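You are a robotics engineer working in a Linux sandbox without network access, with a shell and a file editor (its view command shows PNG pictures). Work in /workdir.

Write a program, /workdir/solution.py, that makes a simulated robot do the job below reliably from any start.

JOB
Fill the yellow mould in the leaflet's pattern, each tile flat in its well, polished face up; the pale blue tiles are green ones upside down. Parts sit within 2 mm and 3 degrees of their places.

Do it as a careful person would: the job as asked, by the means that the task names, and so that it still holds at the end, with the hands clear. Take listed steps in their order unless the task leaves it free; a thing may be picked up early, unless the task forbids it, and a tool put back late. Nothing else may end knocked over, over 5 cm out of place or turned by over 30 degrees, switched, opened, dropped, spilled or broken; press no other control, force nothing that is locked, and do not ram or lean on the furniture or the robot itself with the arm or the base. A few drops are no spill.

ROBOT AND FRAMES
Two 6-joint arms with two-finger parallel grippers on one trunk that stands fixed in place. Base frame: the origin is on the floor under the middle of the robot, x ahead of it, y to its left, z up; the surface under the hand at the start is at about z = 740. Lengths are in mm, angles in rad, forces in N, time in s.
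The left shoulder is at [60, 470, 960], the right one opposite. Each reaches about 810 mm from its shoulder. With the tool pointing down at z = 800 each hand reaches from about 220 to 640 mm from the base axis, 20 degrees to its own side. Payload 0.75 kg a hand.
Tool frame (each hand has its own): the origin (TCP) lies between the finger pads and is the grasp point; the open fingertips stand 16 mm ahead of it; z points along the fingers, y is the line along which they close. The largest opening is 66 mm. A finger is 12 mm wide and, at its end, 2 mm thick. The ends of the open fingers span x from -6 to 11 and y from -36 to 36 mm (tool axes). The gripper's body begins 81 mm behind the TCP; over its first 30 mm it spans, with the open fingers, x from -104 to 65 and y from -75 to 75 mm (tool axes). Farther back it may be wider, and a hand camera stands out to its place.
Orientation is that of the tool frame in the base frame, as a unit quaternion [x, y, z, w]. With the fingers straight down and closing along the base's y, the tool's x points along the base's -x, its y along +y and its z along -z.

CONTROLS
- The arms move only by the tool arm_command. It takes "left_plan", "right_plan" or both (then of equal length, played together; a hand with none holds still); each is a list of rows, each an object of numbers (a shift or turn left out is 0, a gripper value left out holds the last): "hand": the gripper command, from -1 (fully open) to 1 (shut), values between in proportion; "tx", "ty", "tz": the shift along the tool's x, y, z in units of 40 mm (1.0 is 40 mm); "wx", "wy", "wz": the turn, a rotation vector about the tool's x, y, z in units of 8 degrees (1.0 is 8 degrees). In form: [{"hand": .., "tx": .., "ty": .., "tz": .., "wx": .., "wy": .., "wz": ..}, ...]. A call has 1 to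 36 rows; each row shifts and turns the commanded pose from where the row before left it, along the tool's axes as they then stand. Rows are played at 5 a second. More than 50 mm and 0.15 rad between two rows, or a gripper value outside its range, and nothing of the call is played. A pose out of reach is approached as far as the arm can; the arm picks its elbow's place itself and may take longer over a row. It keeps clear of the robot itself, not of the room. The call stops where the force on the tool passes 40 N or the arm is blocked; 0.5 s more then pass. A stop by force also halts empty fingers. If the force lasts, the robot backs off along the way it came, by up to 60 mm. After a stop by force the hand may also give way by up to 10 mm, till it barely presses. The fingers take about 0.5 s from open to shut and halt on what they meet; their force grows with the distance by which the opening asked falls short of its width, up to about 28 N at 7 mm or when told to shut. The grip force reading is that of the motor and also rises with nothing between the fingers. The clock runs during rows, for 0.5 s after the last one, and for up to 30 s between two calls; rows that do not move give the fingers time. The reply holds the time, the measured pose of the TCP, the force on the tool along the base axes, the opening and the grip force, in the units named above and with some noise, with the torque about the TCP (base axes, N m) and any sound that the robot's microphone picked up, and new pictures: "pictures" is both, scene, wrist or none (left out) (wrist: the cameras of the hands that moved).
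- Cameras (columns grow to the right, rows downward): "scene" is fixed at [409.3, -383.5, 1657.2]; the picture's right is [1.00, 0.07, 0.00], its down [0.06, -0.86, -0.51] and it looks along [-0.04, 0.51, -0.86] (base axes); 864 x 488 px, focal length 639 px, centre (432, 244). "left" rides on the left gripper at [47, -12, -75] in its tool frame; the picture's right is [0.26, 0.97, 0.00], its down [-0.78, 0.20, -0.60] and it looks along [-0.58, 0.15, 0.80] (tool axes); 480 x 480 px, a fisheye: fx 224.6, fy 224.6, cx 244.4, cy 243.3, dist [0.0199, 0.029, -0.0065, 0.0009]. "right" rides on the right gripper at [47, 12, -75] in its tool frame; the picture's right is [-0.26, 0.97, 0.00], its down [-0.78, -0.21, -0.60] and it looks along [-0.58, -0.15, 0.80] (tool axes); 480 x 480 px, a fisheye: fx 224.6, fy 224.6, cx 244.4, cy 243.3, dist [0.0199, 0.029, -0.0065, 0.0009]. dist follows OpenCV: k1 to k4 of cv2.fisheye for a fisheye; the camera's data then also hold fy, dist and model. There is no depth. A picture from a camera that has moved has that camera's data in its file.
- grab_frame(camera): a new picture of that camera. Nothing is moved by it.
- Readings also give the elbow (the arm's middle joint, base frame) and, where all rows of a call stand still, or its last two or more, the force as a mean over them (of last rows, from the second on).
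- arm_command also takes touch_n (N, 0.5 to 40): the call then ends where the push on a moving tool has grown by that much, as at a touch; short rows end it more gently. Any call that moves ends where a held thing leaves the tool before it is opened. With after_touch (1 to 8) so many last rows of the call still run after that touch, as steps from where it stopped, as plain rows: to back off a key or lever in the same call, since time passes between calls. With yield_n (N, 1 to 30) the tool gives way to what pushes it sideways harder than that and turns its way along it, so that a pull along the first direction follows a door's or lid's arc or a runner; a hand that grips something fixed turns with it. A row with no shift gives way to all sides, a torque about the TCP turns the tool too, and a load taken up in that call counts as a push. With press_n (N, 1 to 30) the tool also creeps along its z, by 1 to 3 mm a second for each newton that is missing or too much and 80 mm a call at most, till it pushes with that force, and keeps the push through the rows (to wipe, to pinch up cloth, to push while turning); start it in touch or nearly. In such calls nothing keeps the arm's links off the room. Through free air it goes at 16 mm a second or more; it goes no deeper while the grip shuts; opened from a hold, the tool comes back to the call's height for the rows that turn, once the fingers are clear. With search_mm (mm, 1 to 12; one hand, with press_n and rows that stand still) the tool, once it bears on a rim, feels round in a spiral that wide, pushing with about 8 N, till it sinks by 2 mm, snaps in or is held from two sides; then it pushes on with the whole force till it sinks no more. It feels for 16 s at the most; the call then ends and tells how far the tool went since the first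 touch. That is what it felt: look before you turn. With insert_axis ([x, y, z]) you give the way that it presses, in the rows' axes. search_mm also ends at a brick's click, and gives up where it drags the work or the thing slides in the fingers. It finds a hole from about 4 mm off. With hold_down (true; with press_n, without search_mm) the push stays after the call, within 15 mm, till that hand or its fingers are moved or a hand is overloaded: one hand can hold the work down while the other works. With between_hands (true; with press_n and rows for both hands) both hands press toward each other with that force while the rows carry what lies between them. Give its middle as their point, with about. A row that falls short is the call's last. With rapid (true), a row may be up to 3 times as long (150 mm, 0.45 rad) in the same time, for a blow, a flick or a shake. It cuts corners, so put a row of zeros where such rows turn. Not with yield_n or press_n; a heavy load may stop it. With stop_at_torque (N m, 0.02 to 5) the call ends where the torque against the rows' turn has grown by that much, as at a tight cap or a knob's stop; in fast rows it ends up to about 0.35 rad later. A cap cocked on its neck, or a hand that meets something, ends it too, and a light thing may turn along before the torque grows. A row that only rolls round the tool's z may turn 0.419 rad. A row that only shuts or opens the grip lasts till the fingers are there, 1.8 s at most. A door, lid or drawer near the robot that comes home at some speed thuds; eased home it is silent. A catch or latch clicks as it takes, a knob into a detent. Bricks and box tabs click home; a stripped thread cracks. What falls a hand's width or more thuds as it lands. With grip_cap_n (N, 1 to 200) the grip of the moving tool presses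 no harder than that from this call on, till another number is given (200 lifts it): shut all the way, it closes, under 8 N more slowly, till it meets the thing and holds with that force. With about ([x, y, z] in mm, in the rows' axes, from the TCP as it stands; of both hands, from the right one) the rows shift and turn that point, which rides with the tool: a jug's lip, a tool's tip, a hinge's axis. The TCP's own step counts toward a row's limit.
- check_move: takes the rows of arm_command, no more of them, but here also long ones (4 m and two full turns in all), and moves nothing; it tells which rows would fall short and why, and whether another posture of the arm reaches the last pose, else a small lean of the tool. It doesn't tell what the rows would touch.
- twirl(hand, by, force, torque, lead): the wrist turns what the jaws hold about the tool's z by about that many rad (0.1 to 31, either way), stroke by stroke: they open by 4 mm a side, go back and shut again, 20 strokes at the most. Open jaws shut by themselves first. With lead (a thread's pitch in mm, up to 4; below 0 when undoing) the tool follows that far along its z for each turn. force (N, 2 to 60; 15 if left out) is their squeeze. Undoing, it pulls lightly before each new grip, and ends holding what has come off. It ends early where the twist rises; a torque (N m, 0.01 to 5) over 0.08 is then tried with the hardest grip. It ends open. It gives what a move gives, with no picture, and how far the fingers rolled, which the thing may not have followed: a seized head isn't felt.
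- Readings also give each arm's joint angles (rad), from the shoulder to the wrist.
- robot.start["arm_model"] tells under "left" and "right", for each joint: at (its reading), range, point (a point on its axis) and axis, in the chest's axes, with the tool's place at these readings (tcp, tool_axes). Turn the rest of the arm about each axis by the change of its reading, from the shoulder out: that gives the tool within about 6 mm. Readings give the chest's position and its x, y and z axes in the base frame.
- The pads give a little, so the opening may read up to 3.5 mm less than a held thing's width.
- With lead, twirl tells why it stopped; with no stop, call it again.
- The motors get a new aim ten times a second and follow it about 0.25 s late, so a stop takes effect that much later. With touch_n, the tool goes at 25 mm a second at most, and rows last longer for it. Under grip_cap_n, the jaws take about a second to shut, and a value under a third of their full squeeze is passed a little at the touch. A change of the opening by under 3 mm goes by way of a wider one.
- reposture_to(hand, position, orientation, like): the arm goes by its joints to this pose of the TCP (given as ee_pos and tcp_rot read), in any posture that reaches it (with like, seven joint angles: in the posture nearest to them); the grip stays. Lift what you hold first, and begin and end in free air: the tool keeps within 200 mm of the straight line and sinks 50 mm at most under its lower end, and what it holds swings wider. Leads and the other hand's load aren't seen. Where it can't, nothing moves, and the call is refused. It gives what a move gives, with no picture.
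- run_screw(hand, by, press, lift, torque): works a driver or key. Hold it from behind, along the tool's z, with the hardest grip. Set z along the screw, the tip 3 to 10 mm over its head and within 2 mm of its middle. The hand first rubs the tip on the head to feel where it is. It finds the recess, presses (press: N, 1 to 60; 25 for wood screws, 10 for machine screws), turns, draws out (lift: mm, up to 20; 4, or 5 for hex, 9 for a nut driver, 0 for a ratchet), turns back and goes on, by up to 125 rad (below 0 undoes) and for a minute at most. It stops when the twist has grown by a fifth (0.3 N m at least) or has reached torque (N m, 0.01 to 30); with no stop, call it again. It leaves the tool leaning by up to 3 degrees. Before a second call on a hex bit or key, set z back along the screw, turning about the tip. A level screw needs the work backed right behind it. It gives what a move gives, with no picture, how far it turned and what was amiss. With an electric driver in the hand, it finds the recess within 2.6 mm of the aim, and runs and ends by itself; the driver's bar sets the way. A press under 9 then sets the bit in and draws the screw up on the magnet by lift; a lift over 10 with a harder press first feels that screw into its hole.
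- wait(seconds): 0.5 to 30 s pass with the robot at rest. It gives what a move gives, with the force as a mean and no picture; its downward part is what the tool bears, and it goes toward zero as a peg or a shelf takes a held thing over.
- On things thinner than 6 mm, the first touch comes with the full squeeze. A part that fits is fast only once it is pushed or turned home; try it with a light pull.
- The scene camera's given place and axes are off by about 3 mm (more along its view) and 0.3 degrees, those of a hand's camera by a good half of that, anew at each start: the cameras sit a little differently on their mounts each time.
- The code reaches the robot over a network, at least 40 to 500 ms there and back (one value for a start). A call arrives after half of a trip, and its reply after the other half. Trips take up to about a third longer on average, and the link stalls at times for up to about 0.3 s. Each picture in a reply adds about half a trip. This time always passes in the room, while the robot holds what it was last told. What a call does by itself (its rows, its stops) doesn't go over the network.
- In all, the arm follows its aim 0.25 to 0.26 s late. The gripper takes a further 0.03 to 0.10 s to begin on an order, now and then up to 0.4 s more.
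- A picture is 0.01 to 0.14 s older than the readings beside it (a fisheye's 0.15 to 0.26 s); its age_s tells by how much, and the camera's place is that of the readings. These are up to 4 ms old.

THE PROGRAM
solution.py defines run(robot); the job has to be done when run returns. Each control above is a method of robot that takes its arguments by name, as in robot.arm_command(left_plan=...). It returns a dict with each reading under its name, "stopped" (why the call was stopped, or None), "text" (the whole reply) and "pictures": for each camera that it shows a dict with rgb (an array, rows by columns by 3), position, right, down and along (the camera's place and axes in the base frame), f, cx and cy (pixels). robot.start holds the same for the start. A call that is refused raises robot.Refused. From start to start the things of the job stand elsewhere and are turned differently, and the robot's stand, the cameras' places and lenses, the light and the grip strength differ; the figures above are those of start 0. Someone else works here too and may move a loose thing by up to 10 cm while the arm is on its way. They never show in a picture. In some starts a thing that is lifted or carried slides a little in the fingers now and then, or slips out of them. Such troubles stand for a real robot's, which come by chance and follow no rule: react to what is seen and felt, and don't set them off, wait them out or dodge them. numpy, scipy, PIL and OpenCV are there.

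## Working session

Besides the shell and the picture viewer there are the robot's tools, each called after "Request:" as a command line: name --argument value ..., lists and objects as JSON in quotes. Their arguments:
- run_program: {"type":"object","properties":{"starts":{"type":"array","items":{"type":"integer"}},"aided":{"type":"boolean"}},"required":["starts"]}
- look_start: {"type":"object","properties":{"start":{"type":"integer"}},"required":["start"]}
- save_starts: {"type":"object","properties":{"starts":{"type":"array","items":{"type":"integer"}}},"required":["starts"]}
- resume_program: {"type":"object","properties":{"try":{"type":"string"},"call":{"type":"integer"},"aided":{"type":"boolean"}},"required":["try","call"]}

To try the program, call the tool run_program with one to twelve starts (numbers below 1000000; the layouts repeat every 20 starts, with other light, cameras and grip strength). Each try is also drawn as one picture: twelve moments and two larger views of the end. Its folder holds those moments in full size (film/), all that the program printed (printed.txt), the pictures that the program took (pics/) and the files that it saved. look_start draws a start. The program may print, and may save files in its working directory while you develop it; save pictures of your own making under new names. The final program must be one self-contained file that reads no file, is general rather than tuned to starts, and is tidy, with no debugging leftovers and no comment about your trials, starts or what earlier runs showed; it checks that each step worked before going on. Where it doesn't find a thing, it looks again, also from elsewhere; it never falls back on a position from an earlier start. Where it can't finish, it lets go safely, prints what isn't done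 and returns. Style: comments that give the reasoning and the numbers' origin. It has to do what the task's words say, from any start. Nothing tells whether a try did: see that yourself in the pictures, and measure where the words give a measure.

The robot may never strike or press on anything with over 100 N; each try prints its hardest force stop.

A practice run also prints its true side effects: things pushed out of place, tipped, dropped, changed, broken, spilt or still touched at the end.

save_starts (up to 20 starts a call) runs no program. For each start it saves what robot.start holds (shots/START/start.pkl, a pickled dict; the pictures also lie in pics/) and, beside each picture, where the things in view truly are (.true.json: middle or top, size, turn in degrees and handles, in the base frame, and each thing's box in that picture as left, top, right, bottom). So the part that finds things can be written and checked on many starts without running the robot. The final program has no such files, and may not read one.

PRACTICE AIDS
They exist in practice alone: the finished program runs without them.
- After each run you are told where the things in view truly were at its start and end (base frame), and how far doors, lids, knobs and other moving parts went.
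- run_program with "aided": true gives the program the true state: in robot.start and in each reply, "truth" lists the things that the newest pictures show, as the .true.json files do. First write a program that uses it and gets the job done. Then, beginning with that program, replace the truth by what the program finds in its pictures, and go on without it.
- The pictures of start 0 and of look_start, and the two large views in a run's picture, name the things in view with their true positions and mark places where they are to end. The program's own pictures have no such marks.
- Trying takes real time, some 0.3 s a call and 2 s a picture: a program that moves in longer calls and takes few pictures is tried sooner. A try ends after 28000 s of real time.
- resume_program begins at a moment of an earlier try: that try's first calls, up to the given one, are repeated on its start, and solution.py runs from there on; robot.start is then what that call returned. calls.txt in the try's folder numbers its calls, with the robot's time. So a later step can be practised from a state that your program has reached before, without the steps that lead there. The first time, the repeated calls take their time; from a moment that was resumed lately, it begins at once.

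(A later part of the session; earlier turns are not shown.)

```bash
cd /workdir && cat src/b_vision.py
```

```text
# ---------------------------------------------------------------- pictures

# Colours as (mean log brightness, log red/green, log green/blue) relative to the table, which
# takes out each camera's exposure and cast: the mean and the spread seen over many pictures.
COLOURS = {"table": ((-0.03, 0.00, 0.00), (0.20, 0.04, 0.04)),
           "mould": ((-0.15, 0.30, 0.62), (0.35, 0.11, 0.24)),
           "red": ((-0.53, 0.54, 0.11), (0.30, 0.17, 0.08)),
           "green": ((-0.58, -0.27, -0.01), (0.35, 0.10, 0.05)),
           "blue": ((0.15, -0.16, -0.18), (0.28, 0.05, 0.05)),
           "cream": ((0.33, -0.02, 0.04), (0.13, 0.035, 0.04)),
           "rack": ((-0.85, 0.10, 0.10), (0.30, 0.06, 0.06)),
           "robot": ((-1.30, -0.04, -0.04), (0.45, 0.07, 0.07)),
           "red glare": ((-0.15, 0.23, -0.01), (0.18, 0.07, 0.05)),
           "green glare": ((-0.12, -0.18, -0.05), (0.18, 0.05, 0.04)),
           "shaded": ((-1.42, -0.15, 0.13), (0.22, 0.06, 0.05))}   # a green face held upright
SHADOW = 0.75   # the light that is left under the hand, where cream is as dim as the table
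LABEL = {name: i for i, name in enumerate(COLOURS)}
# A polished face that mirrors the lamp looks pale, and a green one then nearly blue. So green
# and blue tiles are searched for alike, and a face counts as green once it was seen dark.
GREENISH = ["green", "green glare", "blue"]
LOOKS = {"mould": ["mould"], "rack": ["rack"], "cream": ["cream"], "red": ["red", "red glare"],
         "green": GREENISH, "blue": GREENISH, "shaded": ["shaded", "green"]}
PALE = ["blue", "green glare", "red glare"]
OPPONENT = np.array([[1 / 3, 1 / 3, 1 / 3], [1, -1, 0], [0, 1, -1]])

# A finger in the tool frame, y counted outward from its pad: three straight pieces of its
# outline as the hand camera sees it (fitted to 40 cameras' pictures), and a hull around it.
FINGER_LINES = [((7.0, 0.2, 16.6), (0.5, 0.2, 16.6), 6),
                ((-3.2, 0.64, 12.0), (-23.1, 6.06, -43.4), 28),
                ((13.5, 13.8, -9.6), (8.45, 4.5, 14.1), 20)]
FINGER_HULL = np.array([(8.6, 0, 17), (-2, 0, 17), (8.4, 4, 17), (15, 16.5, -16), (22, 27, -30),
                        (26, 34, -48), (30, 40, -72), (-34, 8, -72), (26, 8, -72)], float)
IMAGE_CIRCLE = 262   # px; beyond it a hand camera's picture is dim or black
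BODY_ROW = 435       # the gripper's body fills a hand camera's picture below this row

# Kinds of edge: any change, a bright line, the end of the yellow, the end of a face's own colour.
STEP, RIDGE, RIM, SEAM = range(4)


class Picture:
    def __init__(self, data):
        self.rgb = data["rgb"].astype(np.float32)
        self.focal = np.array([data["f"], data.get("fy", data["f"])])
        self.centre = np.array([data["cx"], data["cy"]])
        self.dist = data["dist"] if data.get("model") == "fisheye" else None
        self.T = pose(orthonormal([data["right"], data["down"], data["along"]]), data["position"])
        self.table = np.array([147.0, 138.0, 132.0])   # the table's colour in this camera
        self.usable = np.ones(self.rgb.shape[:2], np.float32)
        self.smooth = cv2.GaussianBlur(self.rgb, (0, 0), 0.7)

    def project(self, P):
        """Pixels of points given in the camera's own frame."""
        if self.dist is None:
            return P[..., :2] / np.maximum(P[..., 2:], 1e-6) * self.focal + self.centre
        r = np.hypot(P[..., 0], P[..., 1]) + 1e-9
        angle = np.minimum(np.arctan2(r, P[..., 2]), 1.6)
        bent = angle * np.polyval([*self.dist[::-1], 1], angle ** 2)
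        return P[..., :2] * (bent / r)[..., None] * self.focal + self.centre

    def pixels(self, P):
        """Pixels of points given in the frame that the camera's pose T is given in."""
        return self.project(apply(inv(self.T), P))

    def sample(self, image, uv):
        grid = uv.astype(np.float32).reshape(len(uv), -1, 2)
        out = cv2.remap(image, grid[..., 0], grid[..., 1], cv2.INTER_LINEAR)
        return out.reshape(uv.shape[:-1] + image.shape[2:])

    def hide_gripper(self, mount, opening):
        rows, cols = np.indices(self.usable.shape)
        mask = np.hypot(cols - self.centre[0], rows - self.centre[1]) < IMAGE_CIRCLE
        mask = (mask & (rows < BODY_ROW)).astype(np.uint8)
        ends = np.array(list(itertools.combinations(FINGER_HULL, 2)))
        steps = np.linspace(0, 1, 24)[:, None, None]
        finger = ends[:, 0] * steps + ends[:, 1] * (1 - steps) + (0, opening / 2, 0)
        for side in (-1, 1):
            uv = self.project(apply(inv(mount), finger.reshape(-1, 3) * (1, side, 1)))
            cv2.fillConvexPoly(mask, cv2.convexHull(np.round(uv).astype(np.int32)), 0)
        self.usable = cv2.erode(mask, np.ones((5, 5)), borderValue=0).astype(np.float32)

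    def hide(self, thing):
        corners = thing.corners()
        edges = np.vstack([np.linspace(a, b, 6) for a, b in itertools.combinations(corners, 2)])
        hull = cv2.convexHull(np.round(self.pixels(edges)).astype(np.int32))
        cv2.fillConvexPoly(self.usable, hull, 0)
        cv2.polylines(self.usable, [hull], True, 0, 5)

    def balance(self):
        """Learns the table's colour from the bright, greyish spots in the middle of its top."""
        patch = np.broadcast_arrays(np.arange(330, 660, 6), np.arange(-330, 560, 6)[:, None], TABLE)
        rgb = self.sample(self.rgb, self.pixels(np.stack(patch, axis=-1))).reshape(-1, 3)
        level = rgb.mean(1)
        greyish = (level > 70) & (np.ptp(rgb, axis=1) < 0.4 * level)
        if greyish.sum() > 30:
            self.table = np.median(rgb[greyish], axis=0)

    def shade(self, rgb):
        return np.log((rgb + 4) / (self.table + 4)) @ OPPONENT.T

    def labels(self, P):
        """The colour class at these points; -1 where the picture doesn't show them."""
        uv = self.pixels(P)
        shade = self.shade(self.sample(self.smooth, uv))
        cost = [(((shade - mean) / spread) ** 2).sum(-1) + 2 * np.log(spread).sum()
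                for mean, spread in COLOURS.values()]
        return np.where(self.sample(self.usable, uv) > 0.99, np.argmin(cost, axis=0), -1)

    def edge_strength(self, uv, normal, kind, reach):
        """Offsets along each normal, up to reach px, and how clear an edge lies at each."""
        s = np.arange(-reach.max() - 3.5, reach.max() + 3.51, 0.5)
        line = uv[:, None] + normal[:, None] * s[:, None]
        along = normal[:, None, ::-1] * (1, -1)
        rgb = np.mean([self.sample(self.rgb, line + along * a) for a in (-1.5, -0.5, 0.5, 1.5)], 0)
        rgb = rgb / (rgb.mean(1, keepdims=True) + 15)
        # Hue counts more than brightness: shadows and sheen change only the latter.
        slope = gaussian_filter1d(rgb @ OPPONENT.T, 1.7, axis=1, order=1) * (2, 3, 3)
        step = np.linalg.norm(slope, axis=2)
        # A rib's top is paler than what lies on both sides of it, unlike the fringe of its shadow.
        blue = gaussian_filter1d(rgb[..., 2], 1, axis=1)
        flank = minimum_filter1d(blue, 5, axis=1)
        pale = blue - np.maximum(np.roll(flank, 5, axis=1), np.roll(flank, -5, axis=1))
        ridge = -8 * gaussian_filter1d(rgb.mean(2), 2.0, axis=1, order=2)
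        ridge *= maximum_filter1d(pale, 3, axis=1) > 0.055
        # The normals point inward, so a line ends on the face whose edge it is to find.
        unlike = (rgb - rgb[:, -4:].mean(1, keepdims=True)) @ OPPONENT.T * (2, 3, 3)
        seam = np.maximum(-(slope * unit(unlike)).sum(2), 0)
        strength = np.choose(kind[:, None].astype(int), [step, ridge, step * (slope[..., 2] > 0), seam])
        strength *= self.sample(self.usable, line) > 0.99
        return s[6:-6], strength[:, 6:-6]

    def find_edges(self, uv, normal, kind, reach):
        """Offset of the best edge near each point, and a weight for it (0: none there)."""
        reach = reach + 2.0 * (kind[:, None] == SEAM)      # a seated tile has some play
        s, strength = self.edge_strength(uv, normal, kind, reach)
        left, mid, right = strength[:, :-2], strength[:, 1:-1], strength[:, 2:]
        peak = (mid > left) & (mid >= right) & (left > 0) & (right > 0) & (abs(s[1:-1]) < reach + 0.2)
        nearness = np.exp(-0.7 * (s[1:-1] / reach) ** 2)
        best = np.argmax(peak * np.tanh(np.abs(mid) / 0.12) * nearness, axis=1)
        left, mid, right, peak = (a[np.arange(len(uv)), best] for a in (left, mid, right, peak))
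        offset = s[1:-1][best] + 0.25 * (left - right) / np.minimum(left - 2 * mid + right, -1e-9)
        return offset, peak * np.clip((mid - 0.02) / 0.06, 0, 1)


def among(labels, names):
    return np.isin(labels, [LABEL[name] for name in names])


def face_share(pic, tile, names):
    """The share of the tile's visible upper face that has one of these colours."""
    grid = np.linspace(-19, 19, 9)
    labels = pic.labels(apply(tile.T, np.stack(np.broadcast_arrays(grid, grid[:, None], 4.0), -1)))
    return among(labels, names).sum() / max((labels >= 0).sum(), 20)


def sides_in_place(pic, T):
    """For each side of a tile at T: 1 if its edge is seen there, 0 if not, nan if it can't be told.

    A well allows 0.75 mm either way. An edge that rests on a rib stands out and is raised; seen
    from across the tile, both make it appear farther out, by 2 mm at least.
    """
    across, eye = np.arange(-6, 5.5, 0.2), apply(inv(T), pic.T[:3, 3])
    verdict = np.full((4, 2), np.nan)
    for side, end in itertools.product(range(4), (0, 1)):
        along = np.linspace(10, 21, 16)[:, None] * (2 * end - 1)
        S = turn(0, 0, side * np.pi / 2)
        uv = pic.pixels(apply(T @ S, np.stack(np.broadcast_arrays(24 + across, along, 3.8), -1)))
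        if eye @ S[:3, 0] < 26 and pic.sample(pic.usable, uv)[:, across < 3].min() > 0.99:
            rgb = np.median(pic.sample(pic.rgb, uv), axis=0)      # the median drops the veins
            rgb = rgb / (rgb[:10].mean() + 15) @ OPPONENT.T
            step = np.linalg.norm(gaussian_filter1d(rgb, 2, axis=0, order=1) * (5, 10, 10), axis=1)
            peaks = argrelmax(step)[0]
            # True edges reach 0.2 or more, the marbling 0.06.
            verdict[side, end] = np.any((abs(across[peaks] + 0.2) < 1.5) & (step[peaks] > 0.12))
    return np.fmin(*verdict.T)


def outline(thing, eye, pale=False):
    """Rows of (point, direction, kind, weight, side, line) on the edges seen from eye.

    All is in the thing's frame. Sides 4 and 5 are the mould's ribs, 6 and 7 its seated tiles.
    """
    rows = []
    empty = np.array([[(i, j) not in thing.filled for j in range(4)] for i in range(4)])

    def add(across, along, height, kind=STEP, weight=1.0, middle=0):
        P = np.c_[np.full_like(along, across), along, np.full_like(along, height)] @ R.T + middle
        group = {RIDGE: 4 + side, SEAM: 6 + side % 2}.get(kind, side)
        line = len(rows) if kind == SEAM else side
        rows.append(np.c_[P, np.tile([*R[:, 1], kind, weight, group, line], (len(P), 1))])

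    def spaced(half, gap):
        return np.linspace(-half, half, int(2 * half / gap) + 1)

    def in_empty_well(across, along):
        cells = (np.c_[np.full_like(along, across), along] @ R[:2, :2].T // PITCH + 2).astype(int)
        return empty[cells[:, 0], cells[:, 1]]

    for side in range(4):
        R = rot(UP * side * np.pi / 2)
        out, _, above = eye @ R
        a, b, h = thing.half[side % 2], thing.half[1 - side % 2], thing.half[2]
        gap, bevel = (2.0, BEVEL) if thing.kind == "tile" else (3.0, 0.0)
        # A side that faces the eye shows its lower edge, and its upper one as a crease; a pale
        # face stands out better than its dark sides.
        lower = out > a and not pale
        height = -h + bevel if lower else h - bevel
        ray = unit(np.array([a - out, height - above]))
        add(a - bevel - bevel * ray[1], spaced(b - 3, gap), height + bevel * ray[0],
            RIM if thing.kind == "mould" else STEP)
        if lower and (out - a) > 0.12 * above and thing.kind != "rack":
            add(a - bevel / 3, spaced(b - 3, 2 * gap), h - bevel / 3, weight=0.4)
        if thing.kind == "mould":
            along = spaced(97, 4)
            if out < RIM_INSIDE - 15:
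                add(RIM_INSIDE, along[in_empty_well(90, along)], h)
            along = along[abs(wrap(along, PITCH)) > 4]      # not where the ribs cross
            for rib in (-PITCH, 0, PITCH) if side < 2 else ():
                shows = in_empty_well(rib - 9, along) | in_empty_well(rib + 9, along)
                add(rib, along[shows], RIB_TOP - TABLE - h, RIDGE)
            for middle in map(well_middle, set(thing.filled) - thing.doubtful):
                if out - middle @ R[:, 0] < 20:
                    add(24 - BEVEL / 3, spaced(18, 6), 4 - BEVEL / 3, SEAM, middle=middle)
    return np.vstack(rows)


def hidden(P, eye, tiles):
    """Which of these points lie behind a tile at one of these poses, or closely beside it."""
    out = np.zeros(len(P), bool)
    half = HALF["tile"] + (0.9, 0.9, 0)
    for T in tiles:
        start = apply(inv(T), eye)
        ray = apply(inv(T), P) - start + 1e-9
        a, b = (-half - start) / ray, (half - start) / ray
        enter, leave = np.minimum(a, b).max(1), np.maximum(a, b).min(1)
        out |= (enter < leave) & (enter < 1) & (leave > 0)
    return out


def edge_terms(pic, P, D, kind, reach):
    """For points P on edges along D: px per mm of shift, the px to the edge seen, its weight."""
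    uv = pic.pixels(P)
    normal = unit((pic.pixels(P + 0.1 * D) - uv)[:, ::-1] * (1, -1))
    slope = np.stack([((pic.pixels(P + 0.1 * e) - uv) * normal).sum(1) * 10 for e in np.eye(3)], 1)
    offset, weight = pic.find_edges(uv, normal, kind, reach)
    return slope, offset, weight


def fit(pic, thing, doubt, tiles, reaches=(6, 4, 2.5, 1.5, 1.5)):
    """Moves the thing until its edges lie on those in the picture, searching reaches px far.

    doubt gives how far its x, y, z and the turns about them may be off; tiles may hide edges.
    Returns, for each side of the outline, the share of its visible points that were found
    within 0.8 px (nan for sides out of sight).
    """
    eye, before, spread = pic.T[:3, 3], thing.T, np.asarray(doubt) + 1e-6
    pale = thing.kind == "tile" and face_share(pic, thing, PALE) > 0.5
    for reach in reaches:
        local_eye = apply(inv(thing.T), eye)
        rows = outline(thing, local_eye, pale)
        P, seam = apply(thing.T, rows[:, :3]), rows[:, 6] == SEAM
        seen = pic.sample(pic.usable, pic.pixels(P)[:, None])[:, 0] > 0.99
        seen &= ~hidden(P, eye, tiles)
        seen &= seam | ~hidden(P, eye, [placed(thing, well) for well in thing.filled])
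        if thing.kind == "mould":      # seen at under 30 degrees, its rim is a few pixels wide
            seen &= unit(eye - P)[:, 2] > 0.5
        if seen.sum() < 12:
            return np.full(8, np.nan)
        P, seam, D = P[seen], seam[seen], rows[seen, 3:6] @ thing.T[:3, :3].T
        kind, worth, side, line = rows[seen, 6:].T
        slope, offset, weight = edge_terms(pic, P, D, kind, reach)
        # Each edge of a tile may be a little off as a whole: that of a seated one by its play.
        # A side that faces the eye has several edges close together, so it has little say until
        # the others have placed the tile.
        slack = 0.5 * seam * (slope * np.cross(D, UP)).sum(1)
        if thing.kind == "tile":
            facing = local_eye[[0, 1, 0, 1]] * (1, 1, -1, -1) > 24
            slack = np.where(facing & (reach > 2), 0.6 * reach, 0.3)[side.astype(int)]
        J = np.c_[np.c_[slope, np.cross(P - thing.T[:3, 3], slope)] * spread,
                  slack[:, None] * (line[:, None] == np.unique(line))]
        strayed = np.r_[difference(thing.T, before) / spread, np.zeros(J.shape[1] - 6)]
        step = robust_step(J, offset, weight * worth, strayed, reach)
        thing.T = moved(thing.T, step[:6] * spread)
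    found = (weight > 0) & (abs(offset - J @ step) < 0.8)
    # A side counts by the clearer of its two edges.
    edges = [[(side == k) & (worth == w) for w in (1, 0.4)] for k in range(8)]
    return np.array([max([found[edge].mean() for edge in pair if edge.sum() >= 5], default=np.nan)
                     for pair in edges])


def well_middle(well):
    """Where a tile in this well lies in the mould's frame; wells count along its x and y."""
    return np.r_[(np.array(well) - 1.5) * PITCH, WELL_FLOOR - TABLE]


def placed(mould, well):
    return mould.T @ shift(*well_middle(well))


def wrong_wells(pic, mould, tiles):
    """The wells, and like squares around the mould, that don't show the colour that they should."""
    grid, wrong = np.c_[np.argwhere(np.ones((5, 5))) * 8 - 16, np.zeros(25)], []
    seated = [placed(mould, well) for well in mould.filled]
    for well in set(itertools.product(range(-1, 5), repeat=2)) - mould.doubtful:
        inside, tile = min(well) >= 0 and max(well) < 4, mould.filled.get(well)
        P = apply(placed(mould, well), grid + (0, 0, 4 if tile else -4))
        behind = hidden(P, pic.T[:3, 3], tiles + seated * (not tile))
        labels = np.where(behind, -1, pic.labels(P[None])[0])
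        if tile:      # in the shade or in the lamp's glare, only the strong colours are sure
            odd = among(labels, {"mould", "red", "green"} - {tile.colour})
        else:
            odd = among(labels, set(COLOURS) - {"mould", "robot"} if inside else ["mould"])
        if odd.sum() > max(0.8 * (labels >= 0).sum(), 6):
            wrong.append(well)
    return wrong


def robust_step(J, offset, weight, strayed, reach):
    """Least squares with a unit prior, in which ever smaller misfits count as outliers."""
    step = np.zeros(J.shape[1])
    for scale in reach * np.array([1, 0.6, 0.4, 0.3, 0.25, 0.25]):
        w = weight / (1 + ((offset - J @ step) / scale) ** 2) ** 2 / max(scale, 0.6) ** 2
        step = np.linalg.solve(J.T @ (J * w[:, None]) + np.eye(len(step)),
                               J.T @ (w * offset) - strayed)
    return step


def fit_mount(pic, mount, opening):
    """The camera's true pose on the gripper, from the fingers' outline; and the share found."""
    P = np.vstack([np.linspace(a, b, n) for a, b, n in FINGER_LINES]) + (0, opening / 2, 0)
    D = np.vstack([np.tile(unit(np.subtract(b, a)), (n, 1)) for a, b, n in FINGER_LINES])
    P, D = np.vstack([P, P * (1, -1, 1)]), np.vstack([D, D * (1, -1, 1)])
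    spread = np.array([1.5, 1.5, 2.0] + [0.17 * DEG] * 3)   # as the robot's description gives it
    pic.T = mount
    for reach in (14, 9, 5, 3, 2, 1.5):
        slope, offset, weight = edge_terms(pic, P, D, np.full(len(P), STEP), reach)
        J = -np.c_[slope, np.cross(P - pic.T[:3, 3], slope)] * spread
        step = robust_step(J, offset, weight * 4, difference(pic.T, mount) / spread, reach)
        pic.T = moved(pic.T, step * spread)
    return pic.T, np.mean((weight > 0) & (abs(offset) < 0.8))


def find(pic, colour, around, reach, least):
    """Poses of things of this colour within reach of the pose around, and in its plane.

    The picture is laid flat on the things' top and matched with their shape in every turn.
    Returns (score, pose), the best first; a perfect match scores 1.
    """
    kind = colour if colour in HALF else "tile"
    a, b, top = HALF[kind]
    cell, ring = (2.0, 9.0) if kind == "tile" else (3.0, 14.0)
    n = int((np.hypot(a, b) + ring) / cell) + 1
    x, y = (cell * np.arange(-m, m + 1) for m in (np.broadcast_to(reach, 2) // cell).astype(int) + n)
    labels = pic.labels(apply(around, np.stack(np.broadcast_arrays(x, y[:, None], top), axis=-1)))
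    own = among(labels, LOOKS[colour])
    unseen = (labels < 0) | (labels == LABEL["robot"]) & (colour != "shaded")
    # A large thing has to stand on the table; what lies around a tile is merely not tile.
    other = ~own & ~unseen if kind == "tile" else among(labels, ("table", "cream"))
    inside = np.where(unseen, 0.25, np.where(own, 1, -0.5)).astype(np.float32)
    outside = np.where(unseen, 0.4, np.where(other, 1, -1.0 * own)).astype(np.float32)
    gx, gy = np.meshgrid(*[cell * np.arange(-n, n + 1)] * 2)
    yaws = np.arange(-90, 90, 2) if a != b else np.arange(-45, 45, 5 if kind == "tile" else 2)
    scores = []
    for yaw in yaws * DEG:
        u, v = gx * np.cos(yaw) + gy * np.sin(yaw), gy * np.cos(yaw) - gx * np.sin(yaw)
        out = np.maximum(abs(u) - a, abs(v) - b)
        body = (out < -1) & ((out > -10) | (kind == "tile"))
        beside = (out > 2) & (out < ring)
        scores.append(sum(cv2.matchTemplate(image, (part / part.sum()).astype(np.float32),
                                            cv2.TM_CCORR) * share
                          for image, part, share in ((inside, body, 0.6), (outside, beside, 0.4))))
    best, which = np.max(scores, axis=0), np.argmax(scores, axis=0)
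    found = []
    while best.max() > least:
        row, col = np.unravel_index(best.argmax(), best.shape)
        spot = flat(x[col + n], y[row + n], 0, yaws[which[row, col]] * DEG)
        found.append((float(best[row, col]), around @ spot))
        cv2.circle(best, (int(col), int(row)), int(1.5 * a / cell), -1, -1)
    return found


# The leaflet leans back behind the work; laid flat on this plane, it appears about upright.
LEAFLET = shift(740, 0, TABLE) @ turn(0, -55 * DEG, 0)
# Its printed tiles, as (log brightness, log red/green, log green/blue) relative to the paper.
INKS = {"red": (-1.14, 0.57, 0.03), "green": (-1.30, -0.19, 0.01), "cream": (-0.30, 0.04, 0.14)}


def read_leaflet(pic):
    """The pattern of each finished mosaic drawn on the leaflet, row by row from the far left."""
    up, left = np.broadcast_arrays(np.arange(450, -100, -1.5)[:, None], np.arange(600, -400, -1.5))
    sheet = pic.sample(pic.rgb, pic.pixels(apply(LEAFLET, np.stack([up, left, 0 * up], axis=-1))))
    paper = cv2.blur(cv2.dilate(cv2.blur(sheet, (5, 5)), np.ones((61, 61))), (31, 31))
    ink = (sheet[..., 2] < 0.6 * paper[..., 2]).astype(np.uint8)
    for hole in cv2.findContours(ink, cv2.RETR_LIST, cv2.CHAIN_APPROX_SIMPLE)[0]:
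        if cv2.contourArea(hole) < 900:
            cv2.fillPoly(ink, [hole], 1)
    ink = cv2.morphologyEx(ink, cv2.MORPH_OPEN, np.ones((7, 7)))   # takes off lines and letters
    cells = ((np.argwhere(np.ones((4, 4)))[:, ::-1] - 1.5) * PITCH)[:, None]
    cells = cells + 10 * (np.argwhere(np.ones((3, 3))) - 1)
    square = np.float32([(-1, -1), (1, -1), (1, 1), (-1, 1)]) * np.float32(HALF["mould"][0])
    patterns = []
    for blob in cv2.findContours(ink, cv2.RETR_LIST, cv2.CHAIN_APPROX_NONE)[0]:
        points = blob[:, 0].astype(np.float32)
        quad = points[np.argmax(points @ square.T, axis=0)]
        if not 900 < 0.9 * cv2.contourArea(blob) < cv2.contourArea(quad) < 20000:
            continue
        uv = cv2.perspectiveTransform(cells, cv2.getPerspectiveTransform(square, quad))
        shade = np.log((pic.sample(sheet, uv) + 4) / (pic.sample(paper, uv) + 4)) @ OPPONENT.T
        misfit = np.linalg.norm((shade[:, :, None] - list(INKS.values())) * (2, 4, 6), axis=-1)
        misfit = np.sort(misfit, axis=1)[:, 6]       # most of a cell has to have the colour
        if misfit.min(1).max() < 1 and np.ptp(misfit.argmin(1)) > 0:   # one colour alone: a brick
            patterns.append(tuple(list(INKS)[i] for i in misfit.argmin(1)))
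    return patterns
```

```bash
cd /workdir && cat src/d_bench.py; cat x_log.py e9.py build.py
```

```text
# ---------------------------------------------------------------- what lies on the table

WORK_MIDDLE, WORK_REACH = (450.0, 100.0), (270.0, 600.0)   # the part of the table that is searched
VIEW_HEIGHT = 950.0     # from here a hand camera shows a whole rack between the open fingers
CARRY_HEIGHT = 808.0    # a carried tile clears those on the racks by 20 mm
STRAY = 170.0           # no tile gets farther than this from the racks and the mould
WELLS = [(i, j) for i in (3, 2, 1, 0) for j in range(4)]   # the leaflet's order: far row first


def doubts(sideways, height, tilt, yaw):
    return np.array([sideways, sideways, height, tilt * DEG, tilt * DEG, yaw * DEG])


def quality(shares, least=3):
    """One number for a fit: 1 if all edges were found, 0 if too few of them are in sight."""
    seen = ~np.isnan(shares)
    if seen.sum() < least or not (seen[::2].any() and seen[1::2].any()):
        return 0.0
    found = np.sort(shares[seen])
    worst = found[int(len(found) > 4)]     # of many edges, one may be unclear
    return (found.mean() + worst) / 2 - 0.1 * (len(found) < 4)


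def note_face(pic, tile):
    """A face that has passed for blue gets the colour that it shows in good light."""
    if tile.colour == "blue" and tilt_of(tile.T) < 35 * DEG:
        tile.colour = next((colour for colour in ("green", "red", "cream")
                            if face_share(pic, tile, [colour]) > 0.5), "blue")


class Bench:
    """The two arms and the map of the table, which every picture brings up to date."""

    def __init__(self, robot):
        self.robot = robot
        self.arms = self.left, self.right = Arm(robot, "left"), Arm(robot, "right")
        self.mould, self.racks, self.loose = None, [], []
        self.charted = []     # things whose place the fixed camera gave, and that still lie there
        self.parked = set()

    def empty_wells(self):
        return [well for well in WELLS if well not in self.mould.filled]

    def other(self, arm):
        return self.right if arm is self.left else self.left

    def park(self, arm):
        if arm not in self.parked:
            arm.travel(shift(290, 440 * arm.side, 900) @ DOWN, 900)
            self.parked.add(arm)

    def go(self, arm, T, grip=None):
        """Takes one hand to a pose over the table, with the other one out of its way."""
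        self.park(self.other(arm))
        self.parked.discard(arm)
        arm.travel(T, CARRY_HEIGHT, grip)

    def view(self, arm, x, y, height=VIEW_HEIGHT):
        """Looks down on this spot, or toward it from as near as the arm gets."""
        self.go(arm, arm.drawn_in(shift(x - 15, y, height) @ DOWN, 25), None if arm.held else OPEN)
        pic = self.look(arm)
        if not arm.fixes:
            pic.balance()
            arm.table = pic.table
        return pic

    def look(self, arm):
        pic = arm.look()
        if arm.held:
            self.check_held(arm, pic)
        return pic

    def match(self, pic, thing, doubt, reach=0):
        """Finds the thing in the picture, up to reach mm from where it was. Returns the quality."""
        before, guesses = thing.T, [thing.T]
        tiles = [tile.T for tile in self.loose if tile is not thing]
        if reach:
            # Where the two hands meet, their readings disagree by up to 25 mm, also in depth.
            depths = range(-24, 37, 12) if thing.colour == "shaded" else [0]
            hits = [hit for depth in depths
                    for hit in find(pic, thing.colour, before @ shift(0, 0, depth), reach, 0.4)[:4]]
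            hits.sort(key=lambda hit: distance(hit[1], before) / 400 - hit[0])
            guesses = [T for _, T in hits[:4]] + guesses
        searches = [(5, 3, 2, 1.5, 1.5), (10, 7, 4, 2.5, 1.5, 1.5)]
        searches += [(24, 18, 12, 7, 4, 2.5, 1.5, 1.5)] * (thing.kind == "mould")
        best, least = (0, before), 3 if thing.kind == "tile" or reach > 30 else 2
        for guess in guesses:
            for reaches in searches:
                thing.T = guess
                shares = fit(pic, thing, doubt, tiles, reaches)
                if thing.colour == "shaded":   # behind one side stands the other, equally dark hand
                    shares[np.argmin(np.nan_to_num(shares[:4], nan=-1))] = np.nan
                score = quality(shares, least)
                if thing.kind == "mould":      # a blurred picture doesn't show the ribs' tops
                    shares[4:6] = np.nan
                    score = max(score, quality(shares, least) - 0.2)
                    # Its edges also fit a whole well off. A dropped tile may explain one odd well.
                    score -= max(0.3 * len(wrong_wells(pic, thing, tiles)) - 0.2, 0)
                    score -= distance(thing.T, before) > reach + 12
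                if score > best[0] and (thing.kind != "tile" or not reach or
                                        face_share(pic, thing, LOOKS[thing.colour]) > 0.3):
                    best = score, thing.T
                if best[0] > 0.93:
                    break
            if best[0] > 0.6:
                break
        thing.T = best[1] if best[0] > 0.5 else before
        if best[0] > 0.5:
            note_face(pic, thing)
        return best[0]

    def sight(self, arm, thing, reach=0, pic=None):
        """Measures the thing, and the tile in the hand, with the hand's camera.

        As the thing's height and level are known, the picture also corrects those of the hand.
        """
        pic = pic or self.look(arm)
        before = thing.T
        if thing.level is None:
            doubt = doubts(6, 6, 4, 4) if reach else doubts(2, 2, 1.5, 2)
        else:
            doubt = doubts(6, 3, 0.8 if arm.fixes else 4, 4) if reach else doubts(2, 1.5, 0.4, 1.5)
        if self.match(pic, thing, doubt, reach) <= 0.5:
            # Someone may have moved it by 10 cm; that far off, a tile could be another one.
            if thing.kind == "tile":
                pic.table = pic.table * (SHADOW if thing.colour == "cream" else 1)
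            if self.match(pic, thing, doubt, reach + (10 if thing.kind == "tile" else 110)) <= 0.5:
                raise Trouble(f"the {thing.kind} isn't seen")
        if thing.level is not None:
            true = flat(*thing.T[:2, 3], thing.level, yaw_of(thing.T))
            noise = doubts(500, 1, 1, 90) if thing.kind == "tile" else doubts(500, 0.5, 0.3, 90)
            if thing in self.charted and distance(thing.T, before) < 30:
                true, noise = before, doubts(3, 0.5, 0.3, 0.7)
            pic.T = true @ inv(thing.T) @ pic.T
            thing.T = true
            arm.note_fix(pic.T @ inv(arm.mount), noise)
        if arm.held:
            arm.held.T = arm.pose @ arm.grasp
        return pic

    def check_held(self, arm, pic):
        """Measures how the tile sits in the fingers, where it may have slid."""
        tile = arm.held
        tile.T = arm.pose @ arm.grasp
        if not 44 < arm.opening < 50:
            raise Trouble("the tile has left the fingers")
        # What lies behind the tile changes and can mislead a fit, so the grasp stands while it fits.
        if quality(fit(pic, tile, doubts(0.1, 0.1, 0.1, 0.1), [], (1.5,))) < 0.7:
            if all(self.match(pic, tile, doubt, reach) <= 0.5 for doubt, reach in
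                   ((doubts(1.5, 1.5, 1.5, 1), 0), (doubts(5, 5, 8, 5), 0), (doubts(5, 5, 8, 5), 20))):
                raise Trouble("the tile in the fingers isn't seen")
        arm.grasp = inv(arm.pose) @ tile.T
        note_face(pic, tile)
        pic.hide(tile)

    def chart(self, pic):
        """Looks for those of the mould and the racks that haven't been found yet."""
        for kind, wanted in (("mould", 1), ("rack", 2)):
            known = self.racks if kind == "rack" else [self.mould] * (self.mould is not None)
            middle = flat(*WORK_MIDDLE, TABLE + HALF[kind][2], 0)
            for _, T in find(pic, kind, middle, WORK_REACH, 0.45)[:3] if len(known) < wanted else ():
                thing = Thing(kind, T)
                doubt = doubts(8, 0, 0, 3) if pic.dist is None else doubts(12, 10, 4, 4)
                if (len(known) < wanted and all(distance(T, k.T) > 200 for k in known)
                        and np.nansum(fit(pic, thing, doubt, [])[:4]) > 2.2):
                    thing.T = flat(*thing.T[:2, 3], thing.level, yaw_of(thing.T))
                    known.append(thing)
                    self.mould = thing if kind == "mould" else self.mould
                    self.charted += [thing] * (pic.dist is None)

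    def first_map(self):
        pic = Picture(self.robot.start["pictures"]["scene"])
        pic.balance()
        self.chart(pic)
        for x, y in itertools.product((450, 330), (130, 420, -130)):
            if self.mould and len(self.racks) == 2:
                break
            self.chart(self.view(self.left if y > 0 else self.right, x, y, 1000))
        if not self.mould:
            raise Trouble("the mould isn't found")

    def read_pattern(self):
        """The colour for each well, once two drawings or two views of the leaflet agree."""
        places = ((430, 0), (430, 100), (430, -100), (380, 200), (380, -200), (480, 0))
        near = self.mould.T[1, 3]
        views = itertools.chain(
            (Picture(data) for data in self.robot.start["pictures"].values()),
            (self.view(self.left if near + y > 0 else self.right, x, near + y, 1000) for x, y in places))
        votes = Counter()
        for pic in views:
            votes.update(read_leaflet(pic))
            for pattern, count in votes.items():
                if count >= votes.total() - count + 2:
                    return {(3 - k // 4, 3 - k % 4): colour for k, colour in enumerate(pattern)}
        raise Trouble("the leaflet can't be read")

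    def support(self, T):
        """The height of the middle of a tile that lies flat here, or None if it can't lie flat."""
        corners = apply(T, [(x, y, 0) for x in (-22, 22) for y in (-22, 22)])
        for rack in self.racks:
            x, y, _ = apply(inv(rack.T), T[:3, 3])
            if abs(x) < 145 and abs(abs(y) - SLOTS[0][1] * -1) < 13:
                return RAIL_TOP + 4
        if all(thing.outside(corners).min() > 0 for thing in self.racks + [self.mould]):
            return TABLE + 4
        return None

    def filled_like(self, colour):
        return [well for well, tile in self.mould.filled.items() if LOOKS[tile.colour] == LOOKS[colour]]

    def is_seated(self, pic, tile, clear):
        """Whether a find is really a seated tile of its colour; if unclear, parts of several."""
        eye, grid = pic.T[:3, 3], np.argwhere(np.ones((5, 5))) * 10 - 20
        rays = apply(tile.T, np.c_[grid, np.full(25, 4)]) - eye
        behind = apply(inv(self.mould.T), eye + rays * (WELL_FLOOR + 8 - eye[2]) / rays[:, 2:])
        alike = [np.all(behind[:, :2] // PITCH + 2 == well, axis=1).mean()
                 for well in self.filled_like(tile.colour)]
        return (max(alike, default=0) if clear else sum(alike)) > 0.75

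    def scan(self, pic, x, y, reach=230):
        """The tiles outside the wells that this picture shows around a spot, with scores."""
        eye, found = pic.T[:3, 3], []

        def at(T, height):
            return pose(T[:3, :3], eye + (height - eye[2]) / (T[2, 3] - eye[2]) * (T[:3, 3] - eye))

        for colour in ("red", "blue", "cream"):
            rest = copy.copy(pic)      # seated tiles of this colour would mask one that lies on them
            rest.usable = pic.usable.copy()
            for well in self.filled_like(colour):
                rest.hide(Thing(colour, placed(self.mould, well)))
            for score, T in find(rest, colour, flat(x, y, RAIL_TOP, 0), reach, 0.55)[:12]:
                levels = [h for h in (RAIL_TOP + 4, TABLE + 4) if self.support(at(T, h)) == h]
                tile = Thing(colour, at(T, levels[0] if levels else RIB_TOP + 6))
                tile.level = levels[0] if levels else None
                near = min(thing.outside(tile.T[:3, 3]) for thing in self.racks + [self.mould])
                if near > STRAY or self.is_seated(pic, tile, True):
                    continue
                doubt = doubts(3, 0.3, 0.3, 4) if levels else doubts(4, 5, 8, 6)
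                fitted = self.match(pic, tile, doubt)
                # On a rack nothing else has a tile's colour; elsewhere the edges have to agree.
                if (score + fitted > (0.75 if tile.level == RAIL_TOP + 4 else 1.35)
                        and not self.is_seated(pic, tile, fitted > 0.9)):
                    found.append((score + fitted, tile))
        return found

    def survey(self):
        """Looks the table over from above, from more places as long as tiles are missing."""
        wanted = len(self.empty_wells()) - sum(bool(arm.held) for arm in self.arms)
        spots = [(thing, thing.T[:2, 3]) for thing in [self.mould] + self.racks]
        usual = len(spots)
        spots += [(self.mould, self.mould.T[:2, 3] + way) for way in ((40, 50), (-40, -50))]
        spots += [(None, xy) for xy in itertools.product((330, 560), (-300, -60, 180, 420, 620))]
        self.loose, found = [], []
        for k, (thing, (x, y)) in enumerate(spots):
            if k >= usual and len(self.loose) >= wanted:
                break
            arm = self.left if y > 0 or thing is self.mould else self.right
            pic = self.view(arm, x, y)
            if thing:
                self.sight(arm, thing, 60, pic)
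            # What lies on the mould can be told from what lies in it only from straight above.
            found += [(score, tile) for score, tile in self.scan(pic, x, y)
                      if thing is self.mould or self.mould.outside(tile.T[:3, 3]) > 10]
            self.loose = []
            for score, tile in sorted(found, key=lambda hit: -hit[0]):
                if all(distance(tile.T, known.T) > 30 for known in self.loose):
                    self.loose.append(tile)
        self.charted = []


# ---- development log
import pickle, time, traceback, builtins
np.set_printoptions(precision=1, suppress=True, linewidth=170, floatmode='fixed')
LOG=[]; OUT=open('log.txt','w'); N=[0,0.0]
def print(*a): builtins.print(f'[{N[0]:4d} {N[1]:5.0f}]',*a,file=OUT,flush=True)
def fmt(d): return f"{d[:3]} {d[3:]/DEG}"
class Proxy:
    def __init__(s,r): s._r=r; s.start=r.start; s.Refused=r.Refused
    def __getattr__(s,k):
        def f(**kw):
            r=getattr(s._r,k)(**kw); N[0]+=1; N[1]=r.get('t',N[1])
            if r.get('stopped'): print('STOPPED',r['stopped'])
            return r
        return f
def patch(cls,name):
    def deco(g):
        old=getattr(cls,name); setattr(cls,name,lambda *a,**k:g(old,*a,**k))
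    return deco
@patch(Arm,'look')
def _(old,arm):
    pic=old(arm); pic.n=N[0]; pic.arm=arm.name
    LOG.append(dict(k='look',n=N[0],arm=arm.name,q=arm.q,reading=arm.reading,cam=pic.T,mount=arm.mount,opening=arm.opening,table=arm.table,grasp=arm.grasp if arm.held else None)); return pic
@patch(Arm,'play')
def _(old,arm,aims,*a,**k):
    q,aim=arm.q,arm.aim
    try: return old(arm,aims,*a,**k)
    finally: LOG.append(dict(k='play',n=N[0],arm=arm.name,q0=q,aim0=aim,q=arm.q,aim=arm.aim,steps=len(aims),bias=arm.bias.copy(),force=arm.reply[arm.name+'_ft_force'],opening=arm.opening,grip=arm.reply[arm.name+'_grasp_force']))
@patch(Arm,'step')
def _(old,arm,T,*a):
    p=arm.pose; want=arm.joints_for(T,arm.q); old(arm,T,*a); LOG[-1].update(want=want,goal=T,pose=arm.pose,pose0=p)
    print('      step',(T[:3,3]-p[:3,3]),'miss',fmt(difference(arm.pose,T)),'F',np.array(arm.reply[arm.name+'_ft_force']))
@patch(Bench,'match')
def _(old,self,pic,thing,doubt,reach=0):
    b=thing.T; r=old(self,pic,thing,doubt,reach)
    LOG.append(dict(k='match',n=getattr(pic,'n',0),cam=pic.T,table=pic.table,colour=thing.colour,before=b,after=thing.T,doubt=doubt,reach=reach,score=r,filled=list(thing.filled),
        held=any(a.held is thing for a in self.arms),loose=[t.T for t in self.loose if t is not thing]))
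    if not getattr(self,'quiet',0): print('    match',thing.colour,'held' if LOG[-1]['held'] else '',reach,f'{r:.2f}',fmt(difference(thing.T,b)))
    return r
@patch(Bench,'scan')
def _(old,self,*a):
    self.quiet=1; r=old(self,*a); self.quiet=0; print('  scan',[(t.colour[0],round(float(s),2),int(t.T[0,3]),int(t.T[1,3])) for s,t in r]); return r
@patch(Bench,'sight')
def _(old,self,arm,thing,*a):
    r=old(self,arm,thing,*a)
    if arm.held and thing is self.mould and getattr(self,'cur',None):
        T=inv(placed(thing,self.cur))@arm.held.T; c=apply(T,LOW_CORNER)
        print('   state',c[:2]*LOW-24,f'h {c[2]+WELL_FLOOR+4-RIB_TOP:.1f}',rotvec((T@inv(TILT))[:3,:3])/DEG,f'depth {grip_depth(arm):.1f}')
    return r
for _n in ('pick','insert','set_down','hand_over','let_go','survey','recover','grip','straddle','check_all','withdraw'):
    def _f(old,self,*a,_n=_n,**k):
        print(' ',_n)
        if _n=='insert': self.cur=a[1]
        if _n=='set_down': self.cur=None
        r=old(self,*a,**k)
        if _n=='survey': print('  loose',len(self.loose),[(t.colour[0],int(t.T[0,3]),int(t.T[1,3]),t.level) for t in self.loose])
        if _n=='grip': print('  gripped',a[0].opening,f'depth {grip_depth(a[0]):.1f}')
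        return r
    patch(Job,_n)(_f)
@patch(Bench,'check_held')
def _(old,self,arm,pic):
    b=arm.pose@arm.grasp; t=arm.held
    LOG.append(dict(k='match',n=pic.n,cam=pic.T,table=pic.table,colour=t.colour,before=b,after=b,doubt=doubts(.1,.1,.1,.1),reach=0,score=0,filled=[],held=True,loose=[])); e=LOG[-1]
    old(self,arm,pic); e['after']=t.T
@patch(Job,'stands_out')
def _(old,self,arm,well):
    r=old(self,arm,well); print('  misfit',r.astype(int),SIDES[0]); tile=self.mould.filled[well]; LOG.append(dict(k='misfit',n=N[0],well=well,off=r,colour=tile.colour,T=tile.T,mould=self.mould.T)); return r
SIDES=['']
_sip=sides_in_place
def sides_in_place(*a):
    s=_sip(*a); SIDES[0]=''.join('.' if np.isnan(x) else str(int(x)) for x in s); return s
@patch(Arm,'restart')
def _(old,arm):
    if arm.aim is not None: print('  restart',(arm.aim-arm.droop(arm.q)-arm.q)*1e3)
    old(arm)
@patch(Job,'shift_mould')
def _(old,self):
    T=self.mould.T; old(self)
    if distance(T,self.mould.T)>1: print('  drawn',fmt(difference(self.mould.T,T)))
class Enough(Exception): pass
_run=run
def run(robot):
    try: _run(Proxy(robot))
    except Enough: pass
    except Exception: print(traceback.format_exc()); builtins.print('CRASH',traceback.format_exc()[-300:])
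    finally: pickle.dump(LOG,open('log.pkl','wb'))


@patch(Job,'recover')
def _(old,self,**k):
    self.rec=getattr(self,'rec',0)+1
    if self.rec>12: raise Enough
    return old(self,**k)
import sys,glob
parts=sorted(glob.glob('src/[a-y]_*.py'))+sys.argv[1:]
open('solution.py','w').write(''.join(open(p).read() for p in parts))
```

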